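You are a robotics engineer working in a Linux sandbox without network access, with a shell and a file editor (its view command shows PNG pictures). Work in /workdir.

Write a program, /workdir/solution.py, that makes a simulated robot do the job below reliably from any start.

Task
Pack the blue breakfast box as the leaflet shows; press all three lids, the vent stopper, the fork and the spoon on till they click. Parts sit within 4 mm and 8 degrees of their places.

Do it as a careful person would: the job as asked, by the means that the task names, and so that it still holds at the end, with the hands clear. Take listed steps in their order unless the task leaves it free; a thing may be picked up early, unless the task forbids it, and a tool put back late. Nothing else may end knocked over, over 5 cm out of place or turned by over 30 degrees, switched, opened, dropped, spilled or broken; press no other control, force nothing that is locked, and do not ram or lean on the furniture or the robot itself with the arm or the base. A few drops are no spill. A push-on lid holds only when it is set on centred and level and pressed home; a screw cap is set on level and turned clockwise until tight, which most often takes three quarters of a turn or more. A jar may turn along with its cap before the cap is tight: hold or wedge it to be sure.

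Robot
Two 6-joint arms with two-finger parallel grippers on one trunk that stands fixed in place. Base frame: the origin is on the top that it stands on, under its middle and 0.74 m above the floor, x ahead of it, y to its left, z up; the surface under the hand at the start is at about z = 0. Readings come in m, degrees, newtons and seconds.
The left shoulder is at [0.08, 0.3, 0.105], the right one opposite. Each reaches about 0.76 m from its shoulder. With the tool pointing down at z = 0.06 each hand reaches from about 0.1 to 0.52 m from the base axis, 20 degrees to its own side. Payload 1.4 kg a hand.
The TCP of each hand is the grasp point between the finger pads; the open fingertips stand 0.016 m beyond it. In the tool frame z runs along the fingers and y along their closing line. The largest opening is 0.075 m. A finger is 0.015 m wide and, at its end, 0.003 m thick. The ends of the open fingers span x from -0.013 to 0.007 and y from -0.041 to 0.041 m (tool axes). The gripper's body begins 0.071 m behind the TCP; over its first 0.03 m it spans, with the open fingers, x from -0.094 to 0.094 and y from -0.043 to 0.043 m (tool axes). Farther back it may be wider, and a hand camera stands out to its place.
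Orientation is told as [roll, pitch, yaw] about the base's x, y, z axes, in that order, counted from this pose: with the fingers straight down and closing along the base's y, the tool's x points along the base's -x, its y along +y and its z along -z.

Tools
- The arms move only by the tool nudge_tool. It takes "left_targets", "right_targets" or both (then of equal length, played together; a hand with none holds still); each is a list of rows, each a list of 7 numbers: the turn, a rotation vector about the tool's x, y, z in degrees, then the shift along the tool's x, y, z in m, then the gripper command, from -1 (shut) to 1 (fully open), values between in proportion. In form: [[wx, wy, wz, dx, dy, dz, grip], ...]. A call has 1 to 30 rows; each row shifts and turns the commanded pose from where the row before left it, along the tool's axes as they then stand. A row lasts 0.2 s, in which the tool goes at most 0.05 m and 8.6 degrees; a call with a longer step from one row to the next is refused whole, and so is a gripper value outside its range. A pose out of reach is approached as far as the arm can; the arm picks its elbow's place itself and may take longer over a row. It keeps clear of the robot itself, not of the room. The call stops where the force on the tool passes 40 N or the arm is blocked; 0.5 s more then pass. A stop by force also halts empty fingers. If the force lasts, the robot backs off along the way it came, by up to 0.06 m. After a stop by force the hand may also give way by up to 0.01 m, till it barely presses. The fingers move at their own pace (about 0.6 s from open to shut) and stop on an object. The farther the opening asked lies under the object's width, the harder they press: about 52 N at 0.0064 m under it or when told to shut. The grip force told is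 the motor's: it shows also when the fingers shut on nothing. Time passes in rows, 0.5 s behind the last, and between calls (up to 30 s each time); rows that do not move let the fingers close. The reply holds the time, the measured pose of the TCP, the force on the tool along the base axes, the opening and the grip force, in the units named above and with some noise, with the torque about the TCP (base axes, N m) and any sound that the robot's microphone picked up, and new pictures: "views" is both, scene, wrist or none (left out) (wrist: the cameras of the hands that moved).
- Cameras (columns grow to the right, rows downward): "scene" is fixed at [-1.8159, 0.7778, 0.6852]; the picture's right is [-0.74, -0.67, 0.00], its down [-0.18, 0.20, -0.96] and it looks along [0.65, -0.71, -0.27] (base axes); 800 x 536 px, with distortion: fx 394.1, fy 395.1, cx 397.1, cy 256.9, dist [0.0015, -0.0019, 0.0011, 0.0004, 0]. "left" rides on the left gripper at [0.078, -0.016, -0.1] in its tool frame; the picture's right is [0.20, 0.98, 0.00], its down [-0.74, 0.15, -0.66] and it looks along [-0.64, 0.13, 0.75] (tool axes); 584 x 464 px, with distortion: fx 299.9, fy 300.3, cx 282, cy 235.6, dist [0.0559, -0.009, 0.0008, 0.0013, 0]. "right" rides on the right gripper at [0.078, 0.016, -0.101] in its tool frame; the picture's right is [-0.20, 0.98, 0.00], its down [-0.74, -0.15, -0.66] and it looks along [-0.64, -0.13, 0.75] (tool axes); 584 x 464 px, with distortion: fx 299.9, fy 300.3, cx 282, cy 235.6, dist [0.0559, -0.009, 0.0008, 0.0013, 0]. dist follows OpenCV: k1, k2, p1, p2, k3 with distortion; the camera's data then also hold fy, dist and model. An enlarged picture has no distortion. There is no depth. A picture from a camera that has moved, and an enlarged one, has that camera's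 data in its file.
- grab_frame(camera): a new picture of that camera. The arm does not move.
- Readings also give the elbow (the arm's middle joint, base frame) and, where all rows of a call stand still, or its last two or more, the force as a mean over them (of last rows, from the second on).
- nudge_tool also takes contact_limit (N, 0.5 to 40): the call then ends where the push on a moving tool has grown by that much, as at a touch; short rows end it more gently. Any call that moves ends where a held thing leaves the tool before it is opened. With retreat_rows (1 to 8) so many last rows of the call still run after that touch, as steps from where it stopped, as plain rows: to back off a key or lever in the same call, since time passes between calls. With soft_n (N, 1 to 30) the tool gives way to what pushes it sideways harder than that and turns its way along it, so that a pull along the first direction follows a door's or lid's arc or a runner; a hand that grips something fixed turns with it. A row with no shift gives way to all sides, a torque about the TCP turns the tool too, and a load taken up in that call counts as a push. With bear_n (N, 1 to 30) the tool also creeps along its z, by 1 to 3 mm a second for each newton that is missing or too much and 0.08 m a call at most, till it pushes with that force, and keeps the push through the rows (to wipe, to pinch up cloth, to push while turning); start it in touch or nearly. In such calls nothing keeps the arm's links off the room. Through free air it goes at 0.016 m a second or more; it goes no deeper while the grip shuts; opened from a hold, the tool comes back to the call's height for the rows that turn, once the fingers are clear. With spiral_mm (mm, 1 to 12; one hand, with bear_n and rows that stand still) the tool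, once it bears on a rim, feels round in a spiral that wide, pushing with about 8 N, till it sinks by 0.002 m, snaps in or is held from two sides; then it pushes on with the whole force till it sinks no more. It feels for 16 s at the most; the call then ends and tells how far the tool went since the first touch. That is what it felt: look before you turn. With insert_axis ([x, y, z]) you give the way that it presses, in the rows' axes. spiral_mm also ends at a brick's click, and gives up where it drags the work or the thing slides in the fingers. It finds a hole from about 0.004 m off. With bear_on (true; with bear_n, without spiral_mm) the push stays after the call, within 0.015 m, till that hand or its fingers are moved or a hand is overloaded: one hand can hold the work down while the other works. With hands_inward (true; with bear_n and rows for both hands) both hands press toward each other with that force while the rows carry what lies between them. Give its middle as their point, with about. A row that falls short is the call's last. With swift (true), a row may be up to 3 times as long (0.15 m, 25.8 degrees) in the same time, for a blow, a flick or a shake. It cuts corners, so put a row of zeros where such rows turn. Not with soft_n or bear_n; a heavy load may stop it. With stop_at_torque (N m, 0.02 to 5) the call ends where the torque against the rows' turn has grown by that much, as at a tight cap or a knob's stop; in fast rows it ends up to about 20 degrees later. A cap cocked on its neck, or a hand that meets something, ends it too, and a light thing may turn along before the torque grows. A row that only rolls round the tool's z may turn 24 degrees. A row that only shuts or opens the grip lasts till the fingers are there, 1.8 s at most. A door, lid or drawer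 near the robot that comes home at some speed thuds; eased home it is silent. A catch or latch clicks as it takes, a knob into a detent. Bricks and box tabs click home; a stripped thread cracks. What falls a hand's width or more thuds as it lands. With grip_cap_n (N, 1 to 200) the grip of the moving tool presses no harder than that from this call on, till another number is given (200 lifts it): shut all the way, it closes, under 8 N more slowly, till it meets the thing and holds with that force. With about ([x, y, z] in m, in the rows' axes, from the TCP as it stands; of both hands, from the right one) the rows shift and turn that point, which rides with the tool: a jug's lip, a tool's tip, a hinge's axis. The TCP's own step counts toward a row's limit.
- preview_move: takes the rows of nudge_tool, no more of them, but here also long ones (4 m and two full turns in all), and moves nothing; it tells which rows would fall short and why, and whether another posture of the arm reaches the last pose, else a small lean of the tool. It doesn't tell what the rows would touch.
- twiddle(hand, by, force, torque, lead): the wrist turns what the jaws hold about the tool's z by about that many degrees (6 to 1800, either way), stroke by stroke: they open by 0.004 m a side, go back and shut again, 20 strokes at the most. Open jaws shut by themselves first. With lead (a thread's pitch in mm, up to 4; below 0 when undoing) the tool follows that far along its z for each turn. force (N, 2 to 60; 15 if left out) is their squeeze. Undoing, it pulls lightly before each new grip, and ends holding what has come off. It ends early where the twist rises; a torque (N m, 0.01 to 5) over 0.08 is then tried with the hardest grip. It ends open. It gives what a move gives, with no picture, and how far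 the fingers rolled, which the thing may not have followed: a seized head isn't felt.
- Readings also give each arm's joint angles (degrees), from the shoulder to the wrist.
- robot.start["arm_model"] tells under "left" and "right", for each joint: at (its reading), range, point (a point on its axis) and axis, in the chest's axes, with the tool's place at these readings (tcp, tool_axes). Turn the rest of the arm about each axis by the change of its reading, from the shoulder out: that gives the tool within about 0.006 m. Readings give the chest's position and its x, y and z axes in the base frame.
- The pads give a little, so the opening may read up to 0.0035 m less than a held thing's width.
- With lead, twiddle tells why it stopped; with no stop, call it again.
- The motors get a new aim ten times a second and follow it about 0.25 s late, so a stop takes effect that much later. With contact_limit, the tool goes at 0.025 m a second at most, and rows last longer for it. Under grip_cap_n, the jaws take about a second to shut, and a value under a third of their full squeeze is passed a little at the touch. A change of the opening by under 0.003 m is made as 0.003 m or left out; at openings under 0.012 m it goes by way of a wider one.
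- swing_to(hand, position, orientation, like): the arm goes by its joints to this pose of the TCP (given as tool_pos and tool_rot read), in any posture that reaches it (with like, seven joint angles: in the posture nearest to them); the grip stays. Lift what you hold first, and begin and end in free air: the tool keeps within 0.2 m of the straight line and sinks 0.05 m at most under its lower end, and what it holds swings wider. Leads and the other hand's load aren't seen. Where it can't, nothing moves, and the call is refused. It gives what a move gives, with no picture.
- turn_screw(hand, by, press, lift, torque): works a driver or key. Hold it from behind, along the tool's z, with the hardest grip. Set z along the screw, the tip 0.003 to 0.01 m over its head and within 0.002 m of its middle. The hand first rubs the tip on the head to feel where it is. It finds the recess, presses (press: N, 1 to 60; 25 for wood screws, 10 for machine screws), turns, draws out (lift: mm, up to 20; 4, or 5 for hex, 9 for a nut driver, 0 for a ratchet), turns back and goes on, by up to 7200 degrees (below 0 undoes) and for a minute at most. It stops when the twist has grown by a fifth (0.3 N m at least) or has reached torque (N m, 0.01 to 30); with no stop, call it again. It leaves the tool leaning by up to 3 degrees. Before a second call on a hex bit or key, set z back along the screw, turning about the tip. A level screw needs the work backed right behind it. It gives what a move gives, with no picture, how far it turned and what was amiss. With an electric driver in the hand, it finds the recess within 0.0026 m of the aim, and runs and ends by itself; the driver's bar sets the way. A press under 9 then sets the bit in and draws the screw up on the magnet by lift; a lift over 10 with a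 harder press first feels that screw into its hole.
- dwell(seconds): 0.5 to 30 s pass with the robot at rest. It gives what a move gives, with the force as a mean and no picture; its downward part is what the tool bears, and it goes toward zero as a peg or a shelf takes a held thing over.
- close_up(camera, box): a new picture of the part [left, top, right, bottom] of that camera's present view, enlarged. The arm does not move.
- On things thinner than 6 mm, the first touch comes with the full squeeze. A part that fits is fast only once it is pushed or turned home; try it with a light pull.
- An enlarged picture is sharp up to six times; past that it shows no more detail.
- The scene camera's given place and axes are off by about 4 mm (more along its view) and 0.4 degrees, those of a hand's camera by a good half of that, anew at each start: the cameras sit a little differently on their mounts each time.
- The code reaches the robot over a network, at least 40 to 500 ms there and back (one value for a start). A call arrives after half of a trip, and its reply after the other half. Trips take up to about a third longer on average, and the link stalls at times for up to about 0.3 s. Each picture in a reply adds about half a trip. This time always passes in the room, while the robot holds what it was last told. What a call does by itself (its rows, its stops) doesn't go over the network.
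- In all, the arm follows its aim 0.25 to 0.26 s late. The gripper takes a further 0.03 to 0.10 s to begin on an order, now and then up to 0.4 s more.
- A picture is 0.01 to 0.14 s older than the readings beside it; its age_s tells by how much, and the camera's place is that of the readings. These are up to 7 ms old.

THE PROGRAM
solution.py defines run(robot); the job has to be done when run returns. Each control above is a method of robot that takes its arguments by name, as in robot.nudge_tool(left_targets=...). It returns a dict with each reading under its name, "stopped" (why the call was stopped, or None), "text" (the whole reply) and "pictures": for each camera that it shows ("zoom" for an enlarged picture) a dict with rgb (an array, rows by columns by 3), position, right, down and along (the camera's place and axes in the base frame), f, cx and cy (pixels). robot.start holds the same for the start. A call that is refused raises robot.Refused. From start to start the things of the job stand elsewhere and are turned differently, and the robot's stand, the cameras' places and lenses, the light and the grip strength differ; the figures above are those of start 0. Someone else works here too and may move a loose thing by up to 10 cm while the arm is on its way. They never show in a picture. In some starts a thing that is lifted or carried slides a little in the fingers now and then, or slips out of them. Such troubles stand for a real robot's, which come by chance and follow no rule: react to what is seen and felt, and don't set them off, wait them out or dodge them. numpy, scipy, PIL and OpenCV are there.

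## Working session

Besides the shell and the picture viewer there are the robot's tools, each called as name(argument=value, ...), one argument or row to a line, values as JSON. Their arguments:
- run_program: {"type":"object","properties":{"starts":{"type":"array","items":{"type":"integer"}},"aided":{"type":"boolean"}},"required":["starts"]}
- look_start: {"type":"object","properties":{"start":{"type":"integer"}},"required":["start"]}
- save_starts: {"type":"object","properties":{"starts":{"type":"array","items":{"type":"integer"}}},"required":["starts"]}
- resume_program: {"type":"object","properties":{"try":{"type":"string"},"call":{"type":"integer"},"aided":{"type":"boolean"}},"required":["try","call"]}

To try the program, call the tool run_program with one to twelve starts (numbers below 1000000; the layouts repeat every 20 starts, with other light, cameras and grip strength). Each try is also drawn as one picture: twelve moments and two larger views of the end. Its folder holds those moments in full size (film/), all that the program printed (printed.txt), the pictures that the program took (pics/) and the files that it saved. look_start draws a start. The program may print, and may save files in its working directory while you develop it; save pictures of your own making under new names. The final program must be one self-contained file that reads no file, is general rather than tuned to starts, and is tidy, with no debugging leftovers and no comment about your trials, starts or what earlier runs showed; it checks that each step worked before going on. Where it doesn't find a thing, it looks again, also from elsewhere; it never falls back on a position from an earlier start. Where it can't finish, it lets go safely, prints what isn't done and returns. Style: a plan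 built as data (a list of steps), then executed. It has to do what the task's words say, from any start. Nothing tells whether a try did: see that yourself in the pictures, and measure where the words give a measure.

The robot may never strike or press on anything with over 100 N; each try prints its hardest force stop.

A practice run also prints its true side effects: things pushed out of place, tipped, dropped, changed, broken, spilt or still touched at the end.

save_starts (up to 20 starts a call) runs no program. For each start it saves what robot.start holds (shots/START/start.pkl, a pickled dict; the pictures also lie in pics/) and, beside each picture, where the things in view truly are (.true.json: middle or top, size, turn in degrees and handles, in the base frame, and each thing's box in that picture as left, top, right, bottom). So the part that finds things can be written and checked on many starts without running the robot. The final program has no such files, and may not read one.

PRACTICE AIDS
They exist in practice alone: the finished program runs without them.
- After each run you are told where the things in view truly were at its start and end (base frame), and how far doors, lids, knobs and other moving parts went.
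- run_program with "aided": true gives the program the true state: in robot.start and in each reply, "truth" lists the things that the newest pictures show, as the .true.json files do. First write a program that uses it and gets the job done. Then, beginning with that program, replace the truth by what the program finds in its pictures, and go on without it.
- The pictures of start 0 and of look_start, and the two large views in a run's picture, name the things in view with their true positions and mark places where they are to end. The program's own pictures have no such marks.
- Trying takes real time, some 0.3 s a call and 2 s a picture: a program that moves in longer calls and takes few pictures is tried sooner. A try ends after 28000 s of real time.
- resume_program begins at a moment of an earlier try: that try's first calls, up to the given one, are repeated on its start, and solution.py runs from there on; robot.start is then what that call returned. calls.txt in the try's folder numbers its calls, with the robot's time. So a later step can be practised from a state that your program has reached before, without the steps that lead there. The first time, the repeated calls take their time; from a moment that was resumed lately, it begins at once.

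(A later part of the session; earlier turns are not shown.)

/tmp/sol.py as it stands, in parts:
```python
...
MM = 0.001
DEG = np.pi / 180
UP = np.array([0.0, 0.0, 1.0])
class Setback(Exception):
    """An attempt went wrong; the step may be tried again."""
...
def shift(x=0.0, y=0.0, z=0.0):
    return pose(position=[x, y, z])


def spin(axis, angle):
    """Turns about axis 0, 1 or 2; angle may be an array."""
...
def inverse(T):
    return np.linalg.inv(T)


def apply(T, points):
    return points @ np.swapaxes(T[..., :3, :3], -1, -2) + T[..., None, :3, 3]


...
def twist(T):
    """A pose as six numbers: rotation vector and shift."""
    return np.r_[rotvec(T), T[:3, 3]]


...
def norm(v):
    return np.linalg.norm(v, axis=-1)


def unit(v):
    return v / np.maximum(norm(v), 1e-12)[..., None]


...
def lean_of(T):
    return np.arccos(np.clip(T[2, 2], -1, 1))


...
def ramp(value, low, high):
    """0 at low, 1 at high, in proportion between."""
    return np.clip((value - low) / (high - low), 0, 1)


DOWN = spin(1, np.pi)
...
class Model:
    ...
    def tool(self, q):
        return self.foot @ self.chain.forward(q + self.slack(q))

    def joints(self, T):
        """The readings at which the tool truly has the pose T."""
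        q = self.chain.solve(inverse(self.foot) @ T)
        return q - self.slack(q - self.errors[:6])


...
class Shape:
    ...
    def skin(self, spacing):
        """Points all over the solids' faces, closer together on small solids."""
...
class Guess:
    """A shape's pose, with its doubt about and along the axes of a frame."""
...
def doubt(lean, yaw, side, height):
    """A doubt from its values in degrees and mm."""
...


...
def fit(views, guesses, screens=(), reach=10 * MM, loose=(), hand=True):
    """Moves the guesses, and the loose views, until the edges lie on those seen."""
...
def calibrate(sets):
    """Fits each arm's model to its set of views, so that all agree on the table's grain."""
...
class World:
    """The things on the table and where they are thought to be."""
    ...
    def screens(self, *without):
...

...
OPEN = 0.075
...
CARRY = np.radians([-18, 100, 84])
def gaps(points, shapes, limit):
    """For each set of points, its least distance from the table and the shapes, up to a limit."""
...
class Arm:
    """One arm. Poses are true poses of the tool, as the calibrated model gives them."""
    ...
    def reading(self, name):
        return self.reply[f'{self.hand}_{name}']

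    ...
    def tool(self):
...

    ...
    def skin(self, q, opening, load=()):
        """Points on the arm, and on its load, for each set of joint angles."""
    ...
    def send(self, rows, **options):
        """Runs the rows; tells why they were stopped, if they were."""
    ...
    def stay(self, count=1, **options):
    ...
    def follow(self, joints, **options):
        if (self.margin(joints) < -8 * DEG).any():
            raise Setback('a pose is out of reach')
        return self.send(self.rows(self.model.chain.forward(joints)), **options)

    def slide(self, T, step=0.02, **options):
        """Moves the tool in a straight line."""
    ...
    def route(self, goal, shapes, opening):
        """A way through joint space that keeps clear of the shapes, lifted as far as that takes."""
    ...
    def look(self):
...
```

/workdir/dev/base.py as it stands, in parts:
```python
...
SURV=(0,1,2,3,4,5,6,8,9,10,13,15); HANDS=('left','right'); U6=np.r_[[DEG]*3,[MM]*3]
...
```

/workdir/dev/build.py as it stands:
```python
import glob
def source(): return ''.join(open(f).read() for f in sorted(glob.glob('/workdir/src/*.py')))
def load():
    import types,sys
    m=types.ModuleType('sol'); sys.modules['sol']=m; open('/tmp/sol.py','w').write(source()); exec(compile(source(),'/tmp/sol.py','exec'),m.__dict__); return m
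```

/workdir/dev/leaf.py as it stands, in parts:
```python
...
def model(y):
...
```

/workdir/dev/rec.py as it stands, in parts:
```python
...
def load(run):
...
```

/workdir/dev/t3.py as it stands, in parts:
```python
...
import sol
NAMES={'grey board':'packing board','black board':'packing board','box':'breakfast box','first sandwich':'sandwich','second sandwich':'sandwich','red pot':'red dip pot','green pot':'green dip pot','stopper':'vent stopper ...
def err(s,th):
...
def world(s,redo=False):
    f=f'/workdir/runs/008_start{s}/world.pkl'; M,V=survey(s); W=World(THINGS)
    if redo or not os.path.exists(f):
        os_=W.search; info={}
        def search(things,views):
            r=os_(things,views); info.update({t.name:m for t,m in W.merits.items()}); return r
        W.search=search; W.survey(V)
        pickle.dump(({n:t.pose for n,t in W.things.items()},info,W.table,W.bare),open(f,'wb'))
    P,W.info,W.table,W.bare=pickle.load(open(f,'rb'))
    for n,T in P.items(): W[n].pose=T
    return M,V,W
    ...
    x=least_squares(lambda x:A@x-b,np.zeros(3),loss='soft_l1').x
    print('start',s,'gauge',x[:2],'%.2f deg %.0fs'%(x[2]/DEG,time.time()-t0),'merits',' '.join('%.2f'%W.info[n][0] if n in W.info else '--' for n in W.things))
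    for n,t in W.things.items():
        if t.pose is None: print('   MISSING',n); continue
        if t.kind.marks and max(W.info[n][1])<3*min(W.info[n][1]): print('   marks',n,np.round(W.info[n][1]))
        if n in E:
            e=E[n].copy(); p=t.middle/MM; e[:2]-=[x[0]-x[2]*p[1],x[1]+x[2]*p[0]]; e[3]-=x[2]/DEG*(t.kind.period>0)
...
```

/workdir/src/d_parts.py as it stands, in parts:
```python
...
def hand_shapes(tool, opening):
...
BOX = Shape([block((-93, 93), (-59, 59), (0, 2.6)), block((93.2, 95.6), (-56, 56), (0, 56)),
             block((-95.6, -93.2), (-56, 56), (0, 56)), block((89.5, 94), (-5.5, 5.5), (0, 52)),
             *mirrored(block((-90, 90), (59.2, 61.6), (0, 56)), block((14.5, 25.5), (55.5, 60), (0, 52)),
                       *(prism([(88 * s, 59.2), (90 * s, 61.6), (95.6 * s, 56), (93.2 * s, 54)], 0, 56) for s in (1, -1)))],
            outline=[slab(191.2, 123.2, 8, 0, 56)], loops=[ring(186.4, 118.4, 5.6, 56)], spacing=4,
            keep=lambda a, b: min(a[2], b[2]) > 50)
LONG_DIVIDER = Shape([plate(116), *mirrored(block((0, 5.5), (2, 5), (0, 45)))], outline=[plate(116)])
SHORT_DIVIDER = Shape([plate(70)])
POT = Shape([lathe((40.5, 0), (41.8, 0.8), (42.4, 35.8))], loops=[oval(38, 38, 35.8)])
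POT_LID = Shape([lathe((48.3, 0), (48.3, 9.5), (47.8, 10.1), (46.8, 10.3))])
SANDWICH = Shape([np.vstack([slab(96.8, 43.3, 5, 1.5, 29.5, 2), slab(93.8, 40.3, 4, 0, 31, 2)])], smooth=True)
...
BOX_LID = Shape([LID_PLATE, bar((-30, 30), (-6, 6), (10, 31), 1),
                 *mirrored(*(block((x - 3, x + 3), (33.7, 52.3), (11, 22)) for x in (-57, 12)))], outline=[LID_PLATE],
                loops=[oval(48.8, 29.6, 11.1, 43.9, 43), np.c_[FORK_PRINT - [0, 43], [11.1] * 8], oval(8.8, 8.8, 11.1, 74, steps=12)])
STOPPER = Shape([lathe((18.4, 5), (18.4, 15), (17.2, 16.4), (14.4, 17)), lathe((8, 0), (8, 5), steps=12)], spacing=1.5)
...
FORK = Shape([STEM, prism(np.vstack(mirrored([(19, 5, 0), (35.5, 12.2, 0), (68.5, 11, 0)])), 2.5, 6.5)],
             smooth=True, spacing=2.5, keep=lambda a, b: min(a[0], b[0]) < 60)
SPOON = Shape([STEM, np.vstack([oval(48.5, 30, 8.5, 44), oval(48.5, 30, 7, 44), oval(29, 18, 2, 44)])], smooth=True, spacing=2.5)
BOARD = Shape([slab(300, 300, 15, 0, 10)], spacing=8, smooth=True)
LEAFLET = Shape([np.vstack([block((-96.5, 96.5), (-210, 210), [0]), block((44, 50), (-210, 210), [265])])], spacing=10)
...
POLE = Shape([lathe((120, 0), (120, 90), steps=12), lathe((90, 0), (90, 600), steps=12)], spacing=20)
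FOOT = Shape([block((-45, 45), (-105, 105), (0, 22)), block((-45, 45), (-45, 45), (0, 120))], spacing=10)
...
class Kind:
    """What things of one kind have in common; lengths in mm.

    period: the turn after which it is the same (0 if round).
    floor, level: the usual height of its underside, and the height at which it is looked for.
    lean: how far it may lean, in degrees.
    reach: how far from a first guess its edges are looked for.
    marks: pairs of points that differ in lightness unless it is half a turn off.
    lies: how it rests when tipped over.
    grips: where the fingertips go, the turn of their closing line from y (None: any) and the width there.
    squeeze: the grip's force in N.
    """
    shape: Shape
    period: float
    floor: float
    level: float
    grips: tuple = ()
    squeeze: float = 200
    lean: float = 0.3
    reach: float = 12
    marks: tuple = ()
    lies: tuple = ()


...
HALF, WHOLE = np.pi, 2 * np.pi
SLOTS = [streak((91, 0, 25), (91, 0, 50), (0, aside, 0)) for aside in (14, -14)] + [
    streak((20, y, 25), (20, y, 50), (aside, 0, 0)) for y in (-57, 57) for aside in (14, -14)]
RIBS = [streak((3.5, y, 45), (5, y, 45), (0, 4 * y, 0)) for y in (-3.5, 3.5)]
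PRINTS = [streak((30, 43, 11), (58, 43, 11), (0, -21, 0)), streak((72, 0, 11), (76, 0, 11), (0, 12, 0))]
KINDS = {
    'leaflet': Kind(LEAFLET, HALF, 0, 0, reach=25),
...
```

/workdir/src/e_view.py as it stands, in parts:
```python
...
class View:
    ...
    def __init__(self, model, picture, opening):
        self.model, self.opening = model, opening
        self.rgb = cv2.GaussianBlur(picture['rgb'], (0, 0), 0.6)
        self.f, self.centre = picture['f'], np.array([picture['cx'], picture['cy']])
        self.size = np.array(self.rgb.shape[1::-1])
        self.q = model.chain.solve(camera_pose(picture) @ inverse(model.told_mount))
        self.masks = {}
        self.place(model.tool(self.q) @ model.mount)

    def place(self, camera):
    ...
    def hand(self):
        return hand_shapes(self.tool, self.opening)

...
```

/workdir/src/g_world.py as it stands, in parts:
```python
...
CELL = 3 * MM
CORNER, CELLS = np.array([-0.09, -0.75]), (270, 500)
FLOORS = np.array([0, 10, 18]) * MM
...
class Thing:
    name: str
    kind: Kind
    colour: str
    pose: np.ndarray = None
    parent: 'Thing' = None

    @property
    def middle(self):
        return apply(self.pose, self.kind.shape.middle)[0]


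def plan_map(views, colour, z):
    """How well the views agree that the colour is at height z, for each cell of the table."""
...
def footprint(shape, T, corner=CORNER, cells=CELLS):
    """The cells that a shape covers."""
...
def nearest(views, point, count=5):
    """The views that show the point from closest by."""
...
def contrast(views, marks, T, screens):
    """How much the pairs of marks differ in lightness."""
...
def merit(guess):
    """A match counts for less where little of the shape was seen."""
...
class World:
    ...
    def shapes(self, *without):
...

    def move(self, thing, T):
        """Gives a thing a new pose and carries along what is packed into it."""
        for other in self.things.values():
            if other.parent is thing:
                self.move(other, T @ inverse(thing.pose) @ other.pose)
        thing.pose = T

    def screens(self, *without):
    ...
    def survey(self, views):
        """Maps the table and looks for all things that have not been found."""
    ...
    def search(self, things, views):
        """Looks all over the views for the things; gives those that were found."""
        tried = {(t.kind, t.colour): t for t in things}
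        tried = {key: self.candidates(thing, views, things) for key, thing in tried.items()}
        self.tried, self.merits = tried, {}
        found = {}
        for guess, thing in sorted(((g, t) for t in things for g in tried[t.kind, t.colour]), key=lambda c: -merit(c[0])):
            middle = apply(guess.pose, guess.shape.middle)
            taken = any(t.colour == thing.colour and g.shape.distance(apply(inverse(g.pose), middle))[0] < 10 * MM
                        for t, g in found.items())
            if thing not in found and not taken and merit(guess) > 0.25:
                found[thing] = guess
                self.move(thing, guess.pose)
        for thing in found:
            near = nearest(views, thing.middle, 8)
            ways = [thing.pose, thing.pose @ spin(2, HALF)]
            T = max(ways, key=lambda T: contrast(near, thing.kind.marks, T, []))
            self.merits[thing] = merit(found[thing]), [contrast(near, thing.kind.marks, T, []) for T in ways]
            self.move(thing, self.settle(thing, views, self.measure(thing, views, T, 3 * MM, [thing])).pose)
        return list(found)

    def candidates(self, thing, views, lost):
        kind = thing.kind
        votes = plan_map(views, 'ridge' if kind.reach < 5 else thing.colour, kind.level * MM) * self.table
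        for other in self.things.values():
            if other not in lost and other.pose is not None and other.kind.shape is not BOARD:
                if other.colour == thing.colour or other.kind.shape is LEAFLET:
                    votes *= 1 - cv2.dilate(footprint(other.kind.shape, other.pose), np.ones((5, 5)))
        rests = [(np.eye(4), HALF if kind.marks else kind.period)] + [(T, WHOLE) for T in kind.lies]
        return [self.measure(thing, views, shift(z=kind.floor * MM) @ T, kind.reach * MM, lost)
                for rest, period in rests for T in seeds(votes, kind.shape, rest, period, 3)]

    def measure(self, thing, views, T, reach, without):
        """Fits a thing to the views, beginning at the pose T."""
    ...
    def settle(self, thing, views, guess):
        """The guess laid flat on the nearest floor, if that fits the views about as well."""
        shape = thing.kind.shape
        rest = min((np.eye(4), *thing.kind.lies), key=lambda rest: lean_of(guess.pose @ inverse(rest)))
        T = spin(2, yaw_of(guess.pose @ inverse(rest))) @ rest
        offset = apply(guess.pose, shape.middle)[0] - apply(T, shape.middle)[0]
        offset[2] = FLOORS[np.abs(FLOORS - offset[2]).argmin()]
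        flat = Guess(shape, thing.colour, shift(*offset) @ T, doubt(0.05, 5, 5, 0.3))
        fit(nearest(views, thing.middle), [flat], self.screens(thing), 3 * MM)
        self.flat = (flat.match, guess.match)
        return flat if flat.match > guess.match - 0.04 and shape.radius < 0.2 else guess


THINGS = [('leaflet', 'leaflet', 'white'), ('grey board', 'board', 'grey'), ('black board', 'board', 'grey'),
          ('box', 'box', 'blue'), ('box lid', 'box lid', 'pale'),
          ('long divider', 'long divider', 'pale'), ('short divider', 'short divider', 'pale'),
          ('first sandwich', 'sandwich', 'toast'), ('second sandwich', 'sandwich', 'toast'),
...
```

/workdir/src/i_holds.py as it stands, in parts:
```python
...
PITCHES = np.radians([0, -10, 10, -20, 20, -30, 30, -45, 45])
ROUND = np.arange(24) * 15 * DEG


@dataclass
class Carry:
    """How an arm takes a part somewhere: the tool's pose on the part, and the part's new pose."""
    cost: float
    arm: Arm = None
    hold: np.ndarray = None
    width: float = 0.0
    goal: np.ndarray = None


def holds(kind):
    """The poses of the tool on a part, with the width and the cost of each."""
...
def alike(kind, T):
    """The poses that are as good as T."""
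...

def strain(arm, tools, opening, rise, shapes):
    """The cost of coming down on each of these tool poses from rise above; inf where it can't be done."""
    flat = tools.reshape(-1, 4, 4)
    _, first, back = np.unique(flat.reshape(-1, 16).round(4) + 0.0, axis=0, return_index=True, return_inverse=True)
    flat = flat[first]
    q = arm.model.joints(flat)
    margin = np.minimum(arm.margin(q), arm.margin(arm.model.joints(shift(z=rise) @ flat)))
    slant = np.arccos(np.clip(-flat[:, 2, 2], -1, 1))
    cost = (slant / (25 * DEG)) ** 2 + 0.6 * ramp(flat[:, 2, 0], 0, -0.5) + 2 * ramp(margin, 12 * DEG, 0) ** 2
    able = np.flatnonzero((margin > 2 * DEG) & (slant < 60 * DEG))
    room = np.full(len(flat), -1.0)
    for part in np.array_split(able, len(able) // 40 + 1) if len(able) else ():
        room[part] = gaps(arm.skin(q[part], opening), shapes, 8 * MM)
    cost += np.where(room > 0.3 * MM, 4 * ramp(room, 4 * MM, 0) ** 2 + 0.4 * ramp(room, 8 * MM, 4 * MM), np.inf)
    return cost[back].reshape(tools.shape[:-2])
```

```bash
cd /workdir; python - <<'E'
p='src/d_parts.py'; s=open(p).read()
s=s.replace("floor, level: the usual height of its underside, and the height at which it is looked for.","floor, level: the usual height of its underside, and the height over that at which it is looked for.")
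a=s.index("KINDS = {")
s=s[:a]+'''CUTLERY_GRIPS = [((-20, 0, z), 0, 12) for z in (0, 3)]
KINDS = {
    'leaflet': Kind(LEAFLET, HALF, 0, 0, reach=25),
    'board': Kind(BOARD, HALF / 2, 0, 10),
    'box': Kind(BOX, WHOLE, 0, 40, marks=SLOTS),
    'long divider': Kind(LONG_DIVIDER, WHOLE, 10, 45, [((0, y, 31), 90, 3) for y in (-22, 22)], reach=3, marks=RIBS),
    'short divider': Kind(SHORT_DIVIDER, HALF, 10, 45, [((0, y, 31), 90, 3) for y in (0, -10, 10)], reach=3),
    'pot': Kind(POT, 0, 5, 20, [((0, 0, 23), None, 42)], 25, lean=8, lies=[shift(-18 * MM, 0, 21 * MM) @ spin(1, HALF / 2)]),
    'pot lid': Kind(POT_LID, 0, 5, 7, [((0, 0, 3.5), None, 48)], 25, lean=8),
    'sandwich': Kind(SANDWICH, HALF, 5, 25, [((x, 0, 21), 0, 43) for x in (0, -10, 10)], 4, lean=8),
    'box lid': Kind(BOX_LID, WHOLE, 8, 10, [((0, 0, 15), 0, 12)], lean=4, marks=PRINTS),
    'stopper': Kind(STOPPER, 0, 2, 12, [((0, 0, 8), None, 18)], 30, lean=8, reach=8),
    'fork': Kind(FORK, WHOLE, 18, 5, CUTLERY_GRIPS, lean=1),
    'spoon': Kind(SPOON, WHOLE, 18, 5, CUTLERY_GRIPS, lean=1),
}
'''
open(p,'w').write(s)

p='src/e_view.py'; s=open(p).read()
s=s.replace('''        self.masks = {}
        self.place(''','''        self.masks, self.load = {}, []
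        self.place(''')
s=s.replace("return hand_shapes(self.tool, self.opening)","return hand_shapes(self.tool, self.opening) + self.load")
open(p,'w').write(s)

p='src/g_world.py'; s=open(p).read()
s=s[:s.index("\n\nTHINGS = ")]
s=s.replace('''        votes = plan_map(views, 'ridge' if kind.reach < 5 else thing.colour, kind.level * MM) * self.table''','''        floor = thing.pose[2, 3] if thing.parent else kind.floor * MM
        votes = plan_map(views, 'ridge' if kind.reach < 5 else thing.colour, floor + kind.level * MM) * self.table''')
s=s.replace("shift(z=kind.floor * MM) @ T, kind.reach","shift(z=floor) @ T, kind.reach")
s=s.replace('''                found[thing] = guess
                self.move(thing, guess.pose)
        for thing in found:
            near = nearest(views, thing.middle, 8)
            ways = [thing.pose, thing.pose @ spin(2, HALF)]
            T = max(ways, key=lambda T: contrast(near, thing.kind.marks, T, []))
            self.merits[thing] = merit(found[thing]), [contrast(near, thing.kind.marks, T, []) for T in ways]
            self.move(thing, self.settle(thing, views, self.measure(thing, views, T, 3 * MM, [thing])).pose)
        return list(found)
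''','''                found[thing] = guess
                self.move(thing, self.way_round(thing, guess.pose, views))
        for thing in found:
            guess = self.measure(thing, views, thing.pose, 3 * MM, self.family(thing))
            self.move(thing, (guess if thing.parent else self.settle(thing, views, guess)).pose)
        return list(found)

    def way_round(self, thing, T, views):
        """T or T half a turn round, whichever the thing's marks speak for."""
        ways = [T, T @ spin(2, HALF)] if thing.kind.marks else [T]
        if len(self.family(thing)) > 1:
            return max(ways, key=lambda T: T[:3, 0] @ thing.pose[:3, 0])
        near = nearest(views, apply(T, thing.kind.shape.middle)[0], 8)
        return max(ways, key=lambda T: contrast(near, thing.kind.marks, T, []))
''')
s=s.replace('''        tried = {key: self.candidates(thing, views, things) for key, thing in tried.items()}
        self.tried, self.merits = tried, {}
''','''        lost = [other for thing in things for other in self.family(thing)]
        tried = {key: self.candidates(thing, views, lost) for key, thing in tried.items()}
''')
s=s.replace("        self.flat = (flat.match, guess.match)\n","")
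s=s.replace('''    def move(self, thing, T):
        """Gives a thing a new pose and carries along what is packed into it."""
        for other in self.things.values():
            if other.parent is thing:
                self.move(other, T @ inverse(thing.pose) @ other.pose)
        thing.pose = T
''','''    def family(self, thing):
        """The thing and all that is packed together with it."""
        return [other for other in self.things.values() if other.root is thing.root]

    def move(self, thing, T):
        """Gives a thing a new pose and carries its family along."""
        for other in self.family(thing):
            if other is not thing:
                other.pose = T @ inverse(thing.pose) @ other.pose
        thing.pose = T
''')
s=s.replace('''    @property
    def middle(self):''','''    @property
    def root(self):
        return self.parent.root if self.parent else self

    @property
    def middle(self):''')
s+='''

    def spots(self, thing):
        """Poses in which a thing could be set down on a free, flat piece of the table or a board."""
        shape, size = thing.kind.shape, int(thing.kind.shape.radius / CELL) + 8
        boards = sum(footprint(*item) for item in self.shapes() if item[0] is BOARD) > 0
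        free = sum(footprint(*item) for item in self.shapes(thing) if item[0] is not BOARD) == 0
        found = []
        for T in spin(2, np.arange(0, thing.kind.period or 0.1, 30 * DEG)):
            room = cv2.dilate(footprint(shape, T, -size * CELL, (2 * size + 1,) * 2), np.ones((9, 9))).astype(np.uint8)
            for floor, cells in zip(FLOORS, (~boards & (self.bare > 0), boards)):
                fits = cv2.erode((cells & free).astype(np.uint8), room)[::8, ::8]
                found += [shift(*CORNER + 8 * CELL * cell, floor) @ T for cell in np.argwhere(fits.T)]
        return np.array(found).reshape(-1, 4, 4)
'''
s=s.replace("\n\n\n    def spots","\n\n    def spots")
open(p,'w').write(s)

p='src/i_holds.py'; s=open(p).read()
a=s.index("def strain")
s=s[:a]+'''def reach_cost(arm, tools, rise):
    """The cost of coming down on each tool pose from rise above; inf where the joints can't."""
    margin = np.minimum(arm.margin(arm.model.joints(tools)), arm.margin(arm.model.joints(shift(z=rise) @ tools)))
    slant = np.arccos(np.clip(-tools[..., 2, 2], -1, 1))
    cost = (slant / (25 * DEG)) ** 2 + 0.6 * ramp(tools[..., 2, 0], 0, -0.5) + 2 * ramp(margin, 12 * DEG, 0) ** 2
    return np.where((margin > 2 * DEG) & (slant < 60 * DEG), cost, np.inf)


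def strain(arm, tools, opening, rise, shapes):
    """The cost of reaching each tool pose, and of the little room that the hand has there."""
    flat = tools.reshape(-1, 4, 4)
    _, first, back = np.unique(flat.reshape(-1, 16).round(4) + 0.0, axis=0, return_index=True, return_inverse=True)
    cost = reach_cost(arm, flat[first], rise)
    able = np.flatnonzero(np.isfinite(cost))
    for some in np.array_split(able, len(able) // 40 + 1) if len(able) else ():
        room = gaps(arm.skin(arm.model.joints(flat[first[some]]), opening), shapes, 8 * MM)
        cost[some] += np.where(room > 0, 3 * ramp(room, 4 * MM, 0) ** 2 + 0.4 * ramp(room, 8 * MM, 4 * MM), np.inf)
    return cost[back].reshape(tools.shape[:-2])


def choose_carry(world, arms, thing, goal, rise):
    """The best way to take a part to its goal, or else to a spot from which it can be taken there."""
    grips, widths, ranks = holds(thing.kind)
    goals, width = alike(thing.kind, goal), widths[0]
    picks = [strain(arm, thing.pose @ grips, width + 2 * PLAY, HOVER, world.shapes()) + ranks for arm in arms]
    puts = [strain(arm, goals[:, None] @ grips, width + RELEASE, rise, world.shapes(thing)) for arm in arms]
    carries = []
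    for arm, pick, put in zip(arms, picks, puts):
        way, grip = np.unravel_index((pick + put).argmin(), put.shape)
        carries.append(Carry(pick[grip] + put[way, grip], arm, grips[grip], width, goals[way]))
    direct = min(carries, key=lambda carry: carry.cost)
    if direct.cost < min(map(np.min, picks)) + min(map(np.min, puts)) + RELAY or thing.kind.shape in (LONG_DIVIDER, SHORT_DIVIDER):
        return direct
    spots = world.spots(thing)
    spots = spots[np.argsort(norm(spots[:, :2, 3] - goal[:2, 3]))[:600]]
    spots = spots[::1 + len(spots) // 150]
    rough = [reach_cost(arm, spots[:, None] @ grips, HOVER) for arm in arms]
    if not thing.kind.period:
        rough = [np.tile(cost.reshape(len(spots), len(ROUND), -1).min(1), len(ROUND)) for cost in rough]
    rough = (np.min([(cost + pick).min(1) for cost, pick in zip(rough, picks)], axis=0)
             + np.min([(cost + put.min(0)).min(1) for cost, put in zip(rough, puts)], axis=0))
    for spot in spots[np.argsort(rough)[:6]]:
        ways = alike(thing.kind, spot)
        there = [strain(arm, ways[:, None] @ grips, width + 2 * PLAY, HOVER, world.shapes(thing)) for arm in arms]
        onward = min((cost + put.min(0)).min() for cost, put in zip(there, puts))
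        for arm, pick, put in zip(arms, picks, there):
            way, grip = np.unravel_index((pick + put).argmin(), put.shape)
            carries.append(Carry(pick[grip] + put[way, grip] + onward + RELAY / 2, arm, grips[grip], width, ways[way], True))
    return min(carries, key=lambda carry: carry.cost)
'''
s=s.replace("    goal: np.ndarray = None\n","    goal: np.ndarray = None\n    relay: bool = False\n")
s=s.replace("ROUND = np.arange(24) * 15 * DEG\n","ROUND = np.arange(24) * 15 * DEG\nHOVER, PLAY, RELEASE = 60 * MM, 5 * MM, 3.5 * MM\nRELAY = 3.0\n")
open(p,'w').write(s)
E
cat > src/k_plan.py <<'E'


# ---------------------------------------------------------------------- plan

@dataclass
class Step:
    """Seats a part in another; the seat is x, y, z in mm and a turn in degrees.

    entry: how far above its seat the part is clear of everything, in mm.
    """
    part: str
    into: str
    seat: tuple
    entry: float
    clicks: bool = False

    @property
    def pose(self):
        return shift(*np.array(self.seat[:3]) * MM) @ spin(2, self.seat[3] * DEG)


THINGS = [
    ('leaflet', 'leaflet', 'white'), ('one board', 'board', 'grey'), ('other board', 'board', 'grey'),
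    ('box', 'box', 'blue'), ('box lid', 'box lid', 'pale'),
    ('long divider', 'long divider', 'pale'), ('short divider', 'short divider', 'pale'),
    ('first sandwich', 'sandwich', 'toast'), ('second sandwich', 'sandwich', 'toast'),
    ('red pot', 'pot', 'red'), ('red pot lid', 'pot lid', 'red'),
    ('green pot', 'pot', 'green'), ('green pot lid', 'pot lid', 'green'),
    ('stopper', 'stopper', 'orange'), ('fork', 'fork', 'orange'), ('spoon', 'spoon', 'orange'),
]

PLAN = [
    Step('long divider', 'box', (20, 0, 3, 0), 53),
    Step('short divider', 'box', (57.7, 0, 3, 90), 53),
    Step('red pot', 'box', (58, -30.5, 3, 0), 53),
    Step('green pot', 'box', (58, 30.5, 3, 0), 53),
    Step('red pot lid', 'red pot', (0, 0, 27, 0), 26, clicks=True),
    Step('green pot lid', 'green pot', (0, 0, 27, 0), 26, clicks=True),
    Step('first sandwich', 'box', (-37.5, -26, 4.5, 0), 52),
    Step('second sandwich', 'box', (-37.5, 26, 4.5, 0), 52),
    Step('box lid', 'box', (0, 0, 47.5, 0), 10, clicks=True),
    Step('stopper', 'box lid', (74, 0, 6, 0), 16, clicks=True),
    Step('fork', 'box lid', (0, -43, 15, 0), 16, clicks=True),
    Step('spoon', 'box lid', (0, 43, 15, 0), 16, clicks=True),
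]
E
python - <<'E'
p='/workdir/dev/t3.py'; s=open(p).read()
s=s.replace("'grey board':'packing board','black board':'packing board'","'one board':'packing board','other board':'packing board'")
s=s.replace('''        os_=W.search; info={}
        def search(things,views):
            r=os_(things,views); info.update({t.name:m for t,m in W.merits.items()}); return r
        W.search=search; W.survey(V)''','''        info={}; W.survey(V)''')
s=s.replace(""",'merits',' '.join('%.2f'%W.info[n][0] if n in W.info else '--' for n in W.things))""",")")
s=s.replace("""        if t.kind.marks and max(W.info[n][1])<3*min(W.info[n][1]): print('   marks',n,np.round(W.info[n][1]))\n""","")
open(p,'w').write(s)
E
cat > dev/t4.py <<'E'
from t3 import *
class R: pass
def arms(s,M):
    r=R(); r.start=rec.load(f'/workdir/runs/008_start{s}')[0]; A=[Arm(r,h) for h in HANDS]
    for a in A: a.model=M[a.hand]
    return A
if __name__=='__main__':
  for s in [int(a) for a in sys.argv[1:]] or SURV:
    M,V,W=world(s); A=arms(s,M); out=[]; t0=time.time()
    for a in A: W.fixtures.append((FOOT,a.model.foot@shift(*a.model.chain.base[:2])))
    W.fixtures.append((POLE,A[0].model.foot))
    for st in PLAN:
        th=W[st.part]; goal=W[st.into].pose@st.pose; txt=''
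        for k in range(3):
            c=choose_carry(W,A,th,goal,(st.entry+15)*MM); T=c.goal@c.hold
            txt+='%s%.1f(%.0f)'%(c.arm.hand[0].upper(),c.cost,np.degrees(np.arcsin(-T[2,0])))+('>' if c.relay else ''); th.pose=c.goal
            if not c.relay: break
        out.append(txt)
    print(s,'%.0fs'%(time.time()-t0),' '.join(out))
E
(./py t3.py 0 1 2 3 4 5 > /tmp/o1 2>&1 &  ./py t3.py 6 8 9 10 13 15 > /tmp/o2 2>&1; wait); grep -hv gauge /tmp/o1 /tmp/o2;(./py t4.py 0 1 2 3 4 5 > /tmp/o1 2>&1 &  ./py t4.py 6 8 9 10 13 15 > /tmp/o2 2>&1; wait); cat /tmp/o1 /tmp/o2
```

```text
    leaflet [ 2.7 -0.3  1.6  0.1  1.1  0. ]
    leaflet [1.5 0.5 2.7 0.1 1.1 0. ]
    leaflet [3.6 0.3 1.5 0.3 1.4 0. ]
    leaflet [ 4.3 -0.   0.6 -0.2  1.7  0. ]
    green pot [ 0.6 -0.3  0.5  0.   8.1 90. ]
    leaflet [ 2.7 -0.5  1.6 -0.2  1.   0. ]
    green pot lid [-0.2 -0.   0.2  0.  10.   0. ]
    leaflet [ 4.2  0.3  1.5 -0.3  1.5  0. ]
    leaflet [2.5 0.6 1.9 0.  1.3 0. ]
    leaflet [3.1 0.4 1.2 0.6 1.  0. ]
    leaflet [ 3.8  0.3  1.8 -0.1  1.4  0. ]
0 5s L1.9(10) R1.3(-10) L2.3(10) R2.2(10) L2.1(10) L3.6(20) L5.7(-20)>L2.1(-0) R2.2(0) R0.8(0) R2.3(-10) R0.5(0) R0.8(0)
1 9s L1.1(10) L1.1(10) L1.7(10) L12.0(-45)>R2.2(10) L1.8(-0) L2.7(10) Linf(-0) L2.0(-0) R0.9(0) R0.9(-0) R1.3(10) R1.4(10)
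2 4s L2.4(10) R2.0(-10) L3.5(20) R3.4(10) L2.6(10) L3.7(20) L2.5(0) R2.7(10) R0.4(-0) R2.1(-10) R0.6(-0) R1.3(10)
3 5s L1.7(10) L2.0(10) L1.8(10) L3.5(20) L3.4(-0) L3.0(10) L2.6(0) L2.7(10) R0.4(-0) R0.9(-0) R1.4(-0) R1.3(10)
4 4s L1.8(10) L1.6(10) L2.6(10) L3.6(20) L2.5(0) L3.0(0) L2.9(-0) L2.6(-0) R1.3(10) R1.2(0) R1.3(10) R3.0(20)
5 11s L2.8(20) R3.1(-10) L3.6(20) L3.7(0)>R2.2(10) R4.0(20) L4.7(0)>R2.3(-0) L2.3(10) L3.7(10) R0.6(0) R0.9(-0) R0.8(0) R1.3(10)
6 5s L1.1(10) L0.5(-0) L1.7(10) L2.2(10) L1.7(-0) L2.1(10) Linf(-0) L2.7(10) R5.8(30) L1.8(-10) L0.6(-0) L0.9(-0)
8 4s L2.0(10) R2.1(-10) L3.5(20) L3.3(30) R1.9(10) L4.1(20) L2.8(10) L3.3(0) R0.4(-0) R0.9(-0) R0.5(-0) R0.9(-0)
9 16s L3.8(20) R1.3(-10) L3.2(0)>R1.7(10) L4.0(30) L4.1(0)>R1.8(-0) L4.6(0)>R2.3(-0) L2.7(10) L2.8(10) R0.4(-0) R0.9(-0) R0.5(-0) R0.9(-0)
10 4s L2.1(10) L2.4(20) L2.7(10) R4.3(30) L1.9(10) L3.6(20) L3.0(-0) L2.7(10) R0.6(0) R0.9(-0) R0.8(0) R1.4(10)
13 5s L0.8(-0) L0.4(-0) L1.7(10) L2.2(10) L1.7(-0) L2.2(-0) L2.7(10) L1.9(-0) R5.0(30) L0.9(-0) L1.3(10) L1.3(10)
15 10s L1.1(10) L0.9(0) L1.7(10) L2.8(20) L6.1(-30)>R1.8(-0) L2.2(10) L2.7(10) L1.9(0) R1.3(10) R2.6(-0) R1.4(10) R2.7(20)
```

```bash
cd /workdir; cat > src/j_skills.py <<'E'


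# -------------------------------------------------------------------- skills

SURVEY = np.radians([(8, 16, 83, 79, -33, 97), (7, -33, 125, 79, -36, 90), (-30, -24, 127, 75, -36, 87),
                     (-86, -48, 129, 73, -40, 91), (-25, -45, 127, 69, 36, -98), (-14, 6, 80, 79, 39, -93),
                     (22, -6, 87, 80, 36, -85), (108, -47, 128, 66, 36, -100)])
PARK = np.r_[55 * DEG, CARRY, 0, 0]
MIRROR = {'left': np.ones(6), 'right': np.array([-1, 1, 1, 1, -1, -1])}


def note(*words):
    pass


class Packer:

    def __init__(self, robot):
        self.arms = [Arm(robot, hand) for hand in MIRROR]
        self.world = World(THINGS)

    def other(self, arm):
        return self.arms[arm is self.arms[0]]

    def obstacles(self, arm):
        return self.world.shapes(arm.held) + self.other(arm).shapes()

    def travel(self, arm, q):
        if arm.margin(q) < 0:
            raise Setback('a pose is out of reach')
        if np.abs(q - arm.q).max() > 2 * DEG:
            stopped = arm.follow(arm.route(q, self.obstacles(arm), arm.aimed_opening))
            if stopped:
                raise Setback(stopped)

    def park(self, arm):
        self.travel(arm, PARK * MIRROR[arm.hand])

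    def survey(self):
        sets = []
        for arm in self.arms:
            sets.append([])
            for q in SURVEY * MIRROR[arm.hand]:
                arm.follow(np.linspace(arm.q, q, int(np.abs(q - arm.q).max() / 0.1) + 2)[1:])
                sets[-1].append(arm.look())
        calibrate(sets)
        self.world.fixtures = [(POLE, self.arms[0].model.foot)] + [
            (FOOT, arm.model.foot @ shift(*arm.model.chain.base[:2])) for arm in self.arms]
        self.world.survey(sum(sets, []))

    def vantages(self, arm, point, slant=20 * DEG, distance=0.26):
        """Postures from which the arm's camera sees the point at about this slant, best first."""
        way = arm.model.mount[:3, :3] @ unit(np.array([0, -0.4, 1]))
        aim = shift(*-(arm.model.mount[:3, 3] + distance * way))
        tools = (shift(*point) @ spin(2, ROUND)[:, None, None] @ DOWN @ spin(0, np.radians([-30, 0, 30]))[:, None]
                 @ spin(1, np.radians([-45, -30, -15, 0, 15, 30])) @ aim).reshape(-1, 4, 4)
        q = arm.model.joints(tools)
        cost = ((np.arccos(-tools[:, 2, :3] @ way) - slant) / (15 * DEG)) ** 2 + 0.3 * np.abs(q - arm.q).max(1)
        able = np.flatnonzero(arm.margin(q) > 5 * DEG)
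        found = []
        for i in able[np.argsort(cost[able])]:
            eye = (tools[i] @ arm.model.mount)[:3, 3]
            if all(norm(eye - other) > 0.12 for other, _ in found) and len(found) < 3:
                if gaps(arm.skin(q[i:i + 1], OPEN), self.obstacles(arm), 0.05)[0] > 0.04:
                    found.append((eye, q[i]))
        return [q for _, q in found]

    def sight(self, thing, view, slack=3.0, reach=5 * MM):
        """Measures a thing near where it should be."""
        tilted = lean_of(thing.pose) > 2 * DEG and not thing.parent
        guess = Guess(thing.kind.shape, thing.colour, thing.pose, doubt(4 if tilted else 0.3, slack, slack, 1))
        fit([view], [guess], self.world.screens(thing, *(arm.held for arm in self.arms)), min(reach, thing.kind.reach * MM))
        note('sight', thing.name, twist(shift(*-thing.middle) @ guess.pose @ inverse(thing.pose) @ shift(*thing.middle)), guess)
        return guess

    def find(self, thing, views):
        """Looks for a thing that is not where it was, from more and more places."""
        note('find', thing.name)
        free = sorted((arm for arm in self.arms if not arm.held), key=lambda arm: norm(arm.model.chain.base - thing.middle))
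        for arm in free:
            if not self.other(arm).held:
                self.park(self.other(arm))
            arm.aimed_opening = OPEN
            for q in self.vantages(arm, thing.middle, distance=0.32) + list(SURVEY * MIRROR[arm.hand]):
                self.travel(arm, q)
                views = views + [arm.look()]
                if len(views) > 1 and self.world.search([thing], views):
                    return
        raise Setback(f'the {thing.name} is not to be seen')

    def pick(self, carry, thing):
        arm = carry.arm
        self.park(self.other(arm))
        arm.aimed_opening = OPEN
        self.travel(arm, arm.model.joints(shift(z=HOVER) @ thing.pose @ carry.hold))
        clear = thing.kind.shape.high[2] - apply(carry.hold, np.array([0, 0, 16 * MM]))[0, 2] + 8 * MM
        for height in (clear, clear):
            view = arm.look()
            guess = self.sight(thing, view)
            if merit(guess) < 0.3:
                self.find(thing, [view])
                raise Setback(f'the {thing.name} was not where expected')
            thing.pose = guess.pose
            arm.aimed_opening = carry.width + 2 * PLAY
            arm.slide(shift(z=height) @ thing.pose @ carry.hold)
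        stopped = arm.slide(thing.pose @ carry.hold, step=0.005, contact_limit=12)
        note('down', stopped, twist(inverse(thing.pose @ carry.hold) @ arm.tool))
        arm.aimed_opening = 0
        arm.stay(1, grip_cap_n=thing.kind.squeeze)
        arm.stay(2)
        note('closed', arm.reading('width'), twist(inverse(thing.pose @ carry.hold) @ arm.tool))
        in_hand = inverse(arm.tool) @ thing.pose
        arm.held, arm.in_hand = thing, inverse(carry.hold)
        arm.in_hand[[0, 2], 3] = in_hand[[0, 2], 3]
        stopped = arm.slide(shift(z=HOVER) @ arm.tool)
        if abs(arm.reading('width') - carry.width) > 5 * MM:
            raise Setback(f'the {thing.name} is not in the hand')

    def look_holding(self, arm):
        """A picture, in which the pose of the held part is measured."""
        view, thing = arm.look(), arm.held
        guess = Guess(thing.kind.shape, thing.colour, view.tool @ arm.in_hand,
                      np.r_[np.array([0.5, 3, 0.5]) * DEG, np.array([3, 0.7, 2]) * MM], view.tool)
        fit([view], [guess], self.world.screens(thing), 4 * MM)
        note('held', thing.name, twist(inverse(view.tool) @ guess.pose @ inverse(arm.in_hand)), guess)
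        if merit(guess) > 0.2:
            arm.in_hand = inverse(view.tool) @ guess.pose
        view.load = [(thing.kind.shape, view.tool @ arm.in_hand)]
        return view

    def put(self, carry, step):
        arm, thing, parent = carry.arm, carry.arm.held, self.world[step.into]
        seat = inverse(parent.pose) @ carry.goal

        def above(height):
            return shift(z=height) @ (carry.goal if carry.relay else parent.pose @ seat) @ inverse(arm.in_hand)

        entry = 30 * MM if carry.relay else step.entry * MM
        self.travel(arm, arm.model.joints(above(entry + 15 * MM)))
        for height in (step.near * MM, step.near * MM):
            view = self.look_holding(arm)
            if not carry.relay:
                guess = self.sight(parent, view)
                if merit(guess) > 0.3:
                    self.world.move(parent, guess.pose)
            arm.slide(above(height))
        stopped = arm.slide(above(0), step=0.005, contact_limit=12)
        note('down', stopped, twist(inverse(above(0)) @ arm.tool))
        if step.clicks and not carry.relay:
            way = (arm.tool[:3, :3].T @ -UP).tolist()
            for force in (10, 20, 30):
                arm.stay(6, bear_n=force, insert_axis=way)
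                note('press', force, twist(inverse(above(0)) @ arm.tool))
                if 'click' in arm.reply['text']:
                    break
        thing.pose = arm.tool @ arm.in_hand
        arm.aimed_opening = max(arm.reading('width') + RELEASE + 1 * MM, 0.0125)
        arm.stay(1)
        arm.held = None
        arm.slide(shift(z=entry) @ arm.tool)
        arm.aimed_opening = OPEN
        arm.stay(1)
        view = arm.look()
        if not carry.relay:
            guess = self.sight(parent, view)
            if merit(guess) > 0.3:
                self.world.move(parent, guess.pose)
            thing.pose = parent.pose @ seat
        guess = self.sight(thing, view)
        thing.pose = guess.pose
        if not carry.relay:
            thing.parent = parent
            note('seated', twist(inverse(parent.pose @ seat) @ thing.pose))

    def do(self, step):
        thing, parent = self.world[step.part], self.world[step.into]
        for _ in range(4):
            try:
                carry = choose_carry(self.world, self.arms, thing, parent.pose @ step.pose, (step.entry + 15) * MM)
                note('carry', step.part, carry.arm.hand, carry.cost, carry.relay)
                if not np.isfinite(carry.cost):
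                    return False
                self.pick(carry, thing)
                self.put(carry, step)
                if not carry.relay:
                    return True
            except Setback as setback:
                note('setback', setback)
                if any(arm.held for arm in self.arms):
                    return False
        return False
E
python - <<'E'
p='/workdir/src/k_plan.py'; s=open(p).read()
s=s.replace("    entry: float\n","    entry: float\n    near: float\n")
for a,b in (("0), 53),\n    Step('short","0), 53, 53),\n    Step('short"),("90), 53)","90), 53, 53)"),("-30.5, 3, 0), 53)","-30.5, 3, 0), 53, 53)"),("(58, 30.5, 3, 0), 53)","(58, 30.5, 3, 0), 53, 53)"),("0), 26, c","0), 26, 14, c"),("0), 52)","0), 52, 54)"),("0), 10, c","0), 10, 14, c"),("0), 16, c","0), 16, 12, c")): s=s.replace(a,b)
s+='''

def run(robot):
    packer = Packer(robot)
    packer.survey()
    for step in PLAN:
        if not packer.do(step):
            print('not done:', step.part)
            break
    for arm in packer.arms:
        packer.park(arm)
'''
open(p,'w').write(s)
E
cat > dev/wrap.py <<'E'
"""Runs the built program with a log."""
import os; os.environ['OMP_NUM_THREADS']=os.environ['OPENBLAS_NUM_THREADS']='1'
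import sys,time,traceback,numpy as np,cv2
cv2.setNumThreads(1)
import build,rec
np.set_printoptions(precision=1,suppress=True,linewidth=200)
def hook(S,robot,f):
    U=np.r_[[S.DEG]*3,[S.MM]*3]
    def fmt(w):
        if isinstance(w,S.Guess): return 'match %.2f seen %.0f merit %.2f'%(w.match,w.seen*1000,S.merit(w))
        if isinstance(w,np.ndarray) and w.shape==(6,): return '['+' '.join('%.1f'%x for x in w/U)+']'
        if isinstance(w,float): return '%.4g'%w
        return str(w)
    def note(*w): print('#%d/%d'%(robot.n,robot.npic),*map(fmt,w),file=f,flush=True)
    S.note=note; send=S.Arm.send
    def logged(arm,rows,**o):
        r=send(arm,rows,**o); R=arm.reply; extra={k:v for k,v in R.items() if k not in('text','pictures','stopped','t','truth') and not k.startswith(('left_','right_','chest'))}
        print('   .%d t%.0f %s n%d'%(robot.n,R['t'],arm.hand[0],len(rows)),' '.join('%s=%s'%(k[:5],v) for k,v in o.items() if k!='insert_axis'),np.array(arm.reading('tool_pos'))*1000,'F',np.array(arm.reading('ft_force')).round(),'w%.1f g%.0f'%(arm.reading('width')*1000,arm.reading('gripper_force')),r or '',extra or '',file=f,flush=True)
        return r
    S.Arm.send=logged
def run(robot):
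    S=build.load(); open('source.py','w').write(build.source()); robot=rec.Rec(robot); f=open('log.txt','w'); hook(S,robot,f)
    try: S.run(robot)
    except Exception: traceback.print_exc(file=f); f.flush(); print(traceback.format_exc()[-300:])
E
cat > solution.py <<'E'
import sys; sys.path.insert(0,'/workdir/dev')
from wrap import run
E
./py -c "
import build; build.load()"
```

```text
(no output)
```

run_program(
  starts=[2,13],
)

```text
start 2: the program ran to its end; ended at 208 s after 105 calls; force stops 0; side effects: lunch green is still touched; picture: runs/009_start2/film.png
truly, at the start (base frame, m): blue breakfast box middle [0.327, -0.044, 0.028], turned -98.0 degrees; long divider middle [0.404, 0.128, 0.033], turned -90.0 degrees; short divider middle [0.259, 0.13, 0.033], turned 0.0 degrees; green dip pot middle [0.151, 0.164, 0.018], turned 115.0 degrees; red dip pot middle [0.234, 0.295, 0.028], turned -90.0 degrees; toasted sandwich middle [0.34, 0.293, 0.026], turned 19.0 degrees; toasted sandwich middle [0.181, 0.005, 0.016], turned -160.0 degrees; red pot lid middle [0.332, 0.384, 0.015], turned -77.0 degrees; box lid middle [0.381, -0.314, 0.026], turned -94.0 degrees; orange fork middle [0.212, -0.285, 0.023], turned -94.0 degrees; orange spoon middle [0.272, -0.289, 0.023], turned -94.0 degrees; grey packing board middle [0.344, 0.235, 0.013], turned -90.0 degrees; black packing board middle [0.319, -0.339, 0.009], turned -94.0 degrees; leaflet middle [0.6, -0.051, 0.133], turned -90.0 degrees; napkin middle [0.326, -0.62, 0.024], its own corners [[0.333, -0.635, 0.001], [0.389, -0.701, 0.005], [0.402, -0.629, 0.031], [0.207, -0.533, 0.003]], 23% lying open
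truly, at the end (base frame, m): blue breakfast box middle [0.329, -0.064, 0.028], turned -98.0 degrees; long divider middle [0.325, -0.085, 0.027], turned -98.0 degrees; short divider middle [0.32, -0.119, 0.027], turned -98.0 degrees; green dip pot middle [0.172, -0.447, 0.182], turned -4.0 degrees; red dip pot middle [0.287, -0.113, 0.022], turned -24.0 degrees; toasted sandwich middle [0.349, 0.29, 0.026], turned 21.0 degrees; toasted sandwich middle [0.181, 0.005, 0.016], turned -160.0 degrees; green pot lid middle [0.326, 0.206, 0.015], turned -88.0 degrees; red pot lid middle [0.337, 0.38, 0.015], turned -75.0 degrees; box lid middle [0.381, -0.314, 0.026], turned -94.0 degrees; orange fork middle [0.212, -0.285, 0.023], turned -94.0 degrees; orange spoon middle [0.272, -0.289, 0.023], turned -94.0 degrees; black packing board middle [0.319, -0.339, 0.009], turned -94.0 degrees; napkin middle [0.326, -0.62, 0.024], its own corners [[0.333, -0.635, 0.001], [0.389, -0.701, 0.005], [0.402, -0.629, 0.031], [0.207, -0.533, 0.003]], 23% lying open; grey packing board middle [0.356, 0.232, 0.013], turned -87.0 degrees
not done: green pot

start 13: the program ran to its end; ended at 420 s after 230 calls; force stops 0; side effects: lunch long is still touched; lunch box is still touched; lunch box does not stay where it was left; lunch red lid does not stay where it was left; lunch red does not stay where it was left; lunch green does not stay where it was left; picture: runs/009_start13/film.png
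truly, at the start (base frame, m): blue breakfast box middle [0.344, 0.14, 0.028], turned -90.0 degrees; long divider middle [0.404, 0.328, 0.033], turned -90.0 degrees; short divider middle [0.259, 0.33, 0.033], turned 0.0 degrees; green dip pot middle [0.452, 0.211, 0.018], turned -44.0 degrees; red dip pot middle [0.234, 0.495, 0.028], turned -90.0 degrees; toasted sandwich middle [0.456, 0.479, 0.026], turned 20.0 degrees; toasted sandwich middle [0.202, 0.235, 0.016], turned 86.0 degrees; green pot lid middle [0.314, 0.41, 0.015], turned -90.0 degrees; red pot lid middle [0.483, 0.4, 0.015], turned 87.0 degrees; box lid middle [0.439, -0.186, 0.026], turned -89.0 degrees; orange vent stopper middle [0.212, 0.031, 0.009], turned -47.0 degrees; orange fork middle [0.234, -0.109, 0.023], turned -90.0 degrees; orange spoon middle [0.294, -0.108, 0.023], turned -90.0 degrees; napkin middle [0.326, -0.42, 0.024], its own corners [[0.333, -0.435, 0.001], [0.389, -0.501, 0.005], [0.402, -0.429, 0.031], [0.207, -0.333, 0.003]], 23% lying open; grey packing board middle [0.344, 0.435, 0.013], turned -90.0 degrees; black packing board middle [0.344, -0.155, 0.009], turned -90.0 degrees
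truly, at the end (base frame, m): blue breakfast box middle [0.156, 0.501, 0.16], turned -39.0 degrees; long divider middle [0.166, 0.489, 0.184], turned -40.0 degrees; green dip pot middle [0.212, 0.504, 0.172], turned 138.0 degrees; toasted sandwich middle [0.45, 0.564, 0.026], turned 25.0 degrees; toasted sandwich middle [0.202, 0.235, 0.016], turned 86.0 degrees; green pot lid middle [0.316, 0.482, 0.015], turned -85.0 degrees; red pot lid middle [0.172, 0.453, 0.177], turned 47.0 degrees; box lid middle [0.439, -0.186, 0.026], turned -89.0 degrees; orange vent stopper middle [0.212, 0.031, 0.009], turned -47.0 degrees; orange fork middle [0.234, -0.109, 0.023], turned -90.0 degrees; orange spoon middle [0.294, -0.108, 0.023], turned -90.0 degrees; napkin middle [0.326, -0.42, 0.024], its own corners [[0.333, -0.435, 0.001], [0.389, -0.501, 0.005], [0.402, -0.429, 0.031], [0.207, -0.333, 0.003]], 23% lying open; grey packing board middle [0.343, 0.51, 0.013], turned -84.0 degrees; black packing board middle [0.344, -0.155, 0.009], turned -90.0 degrees
not done: green pot lid
```

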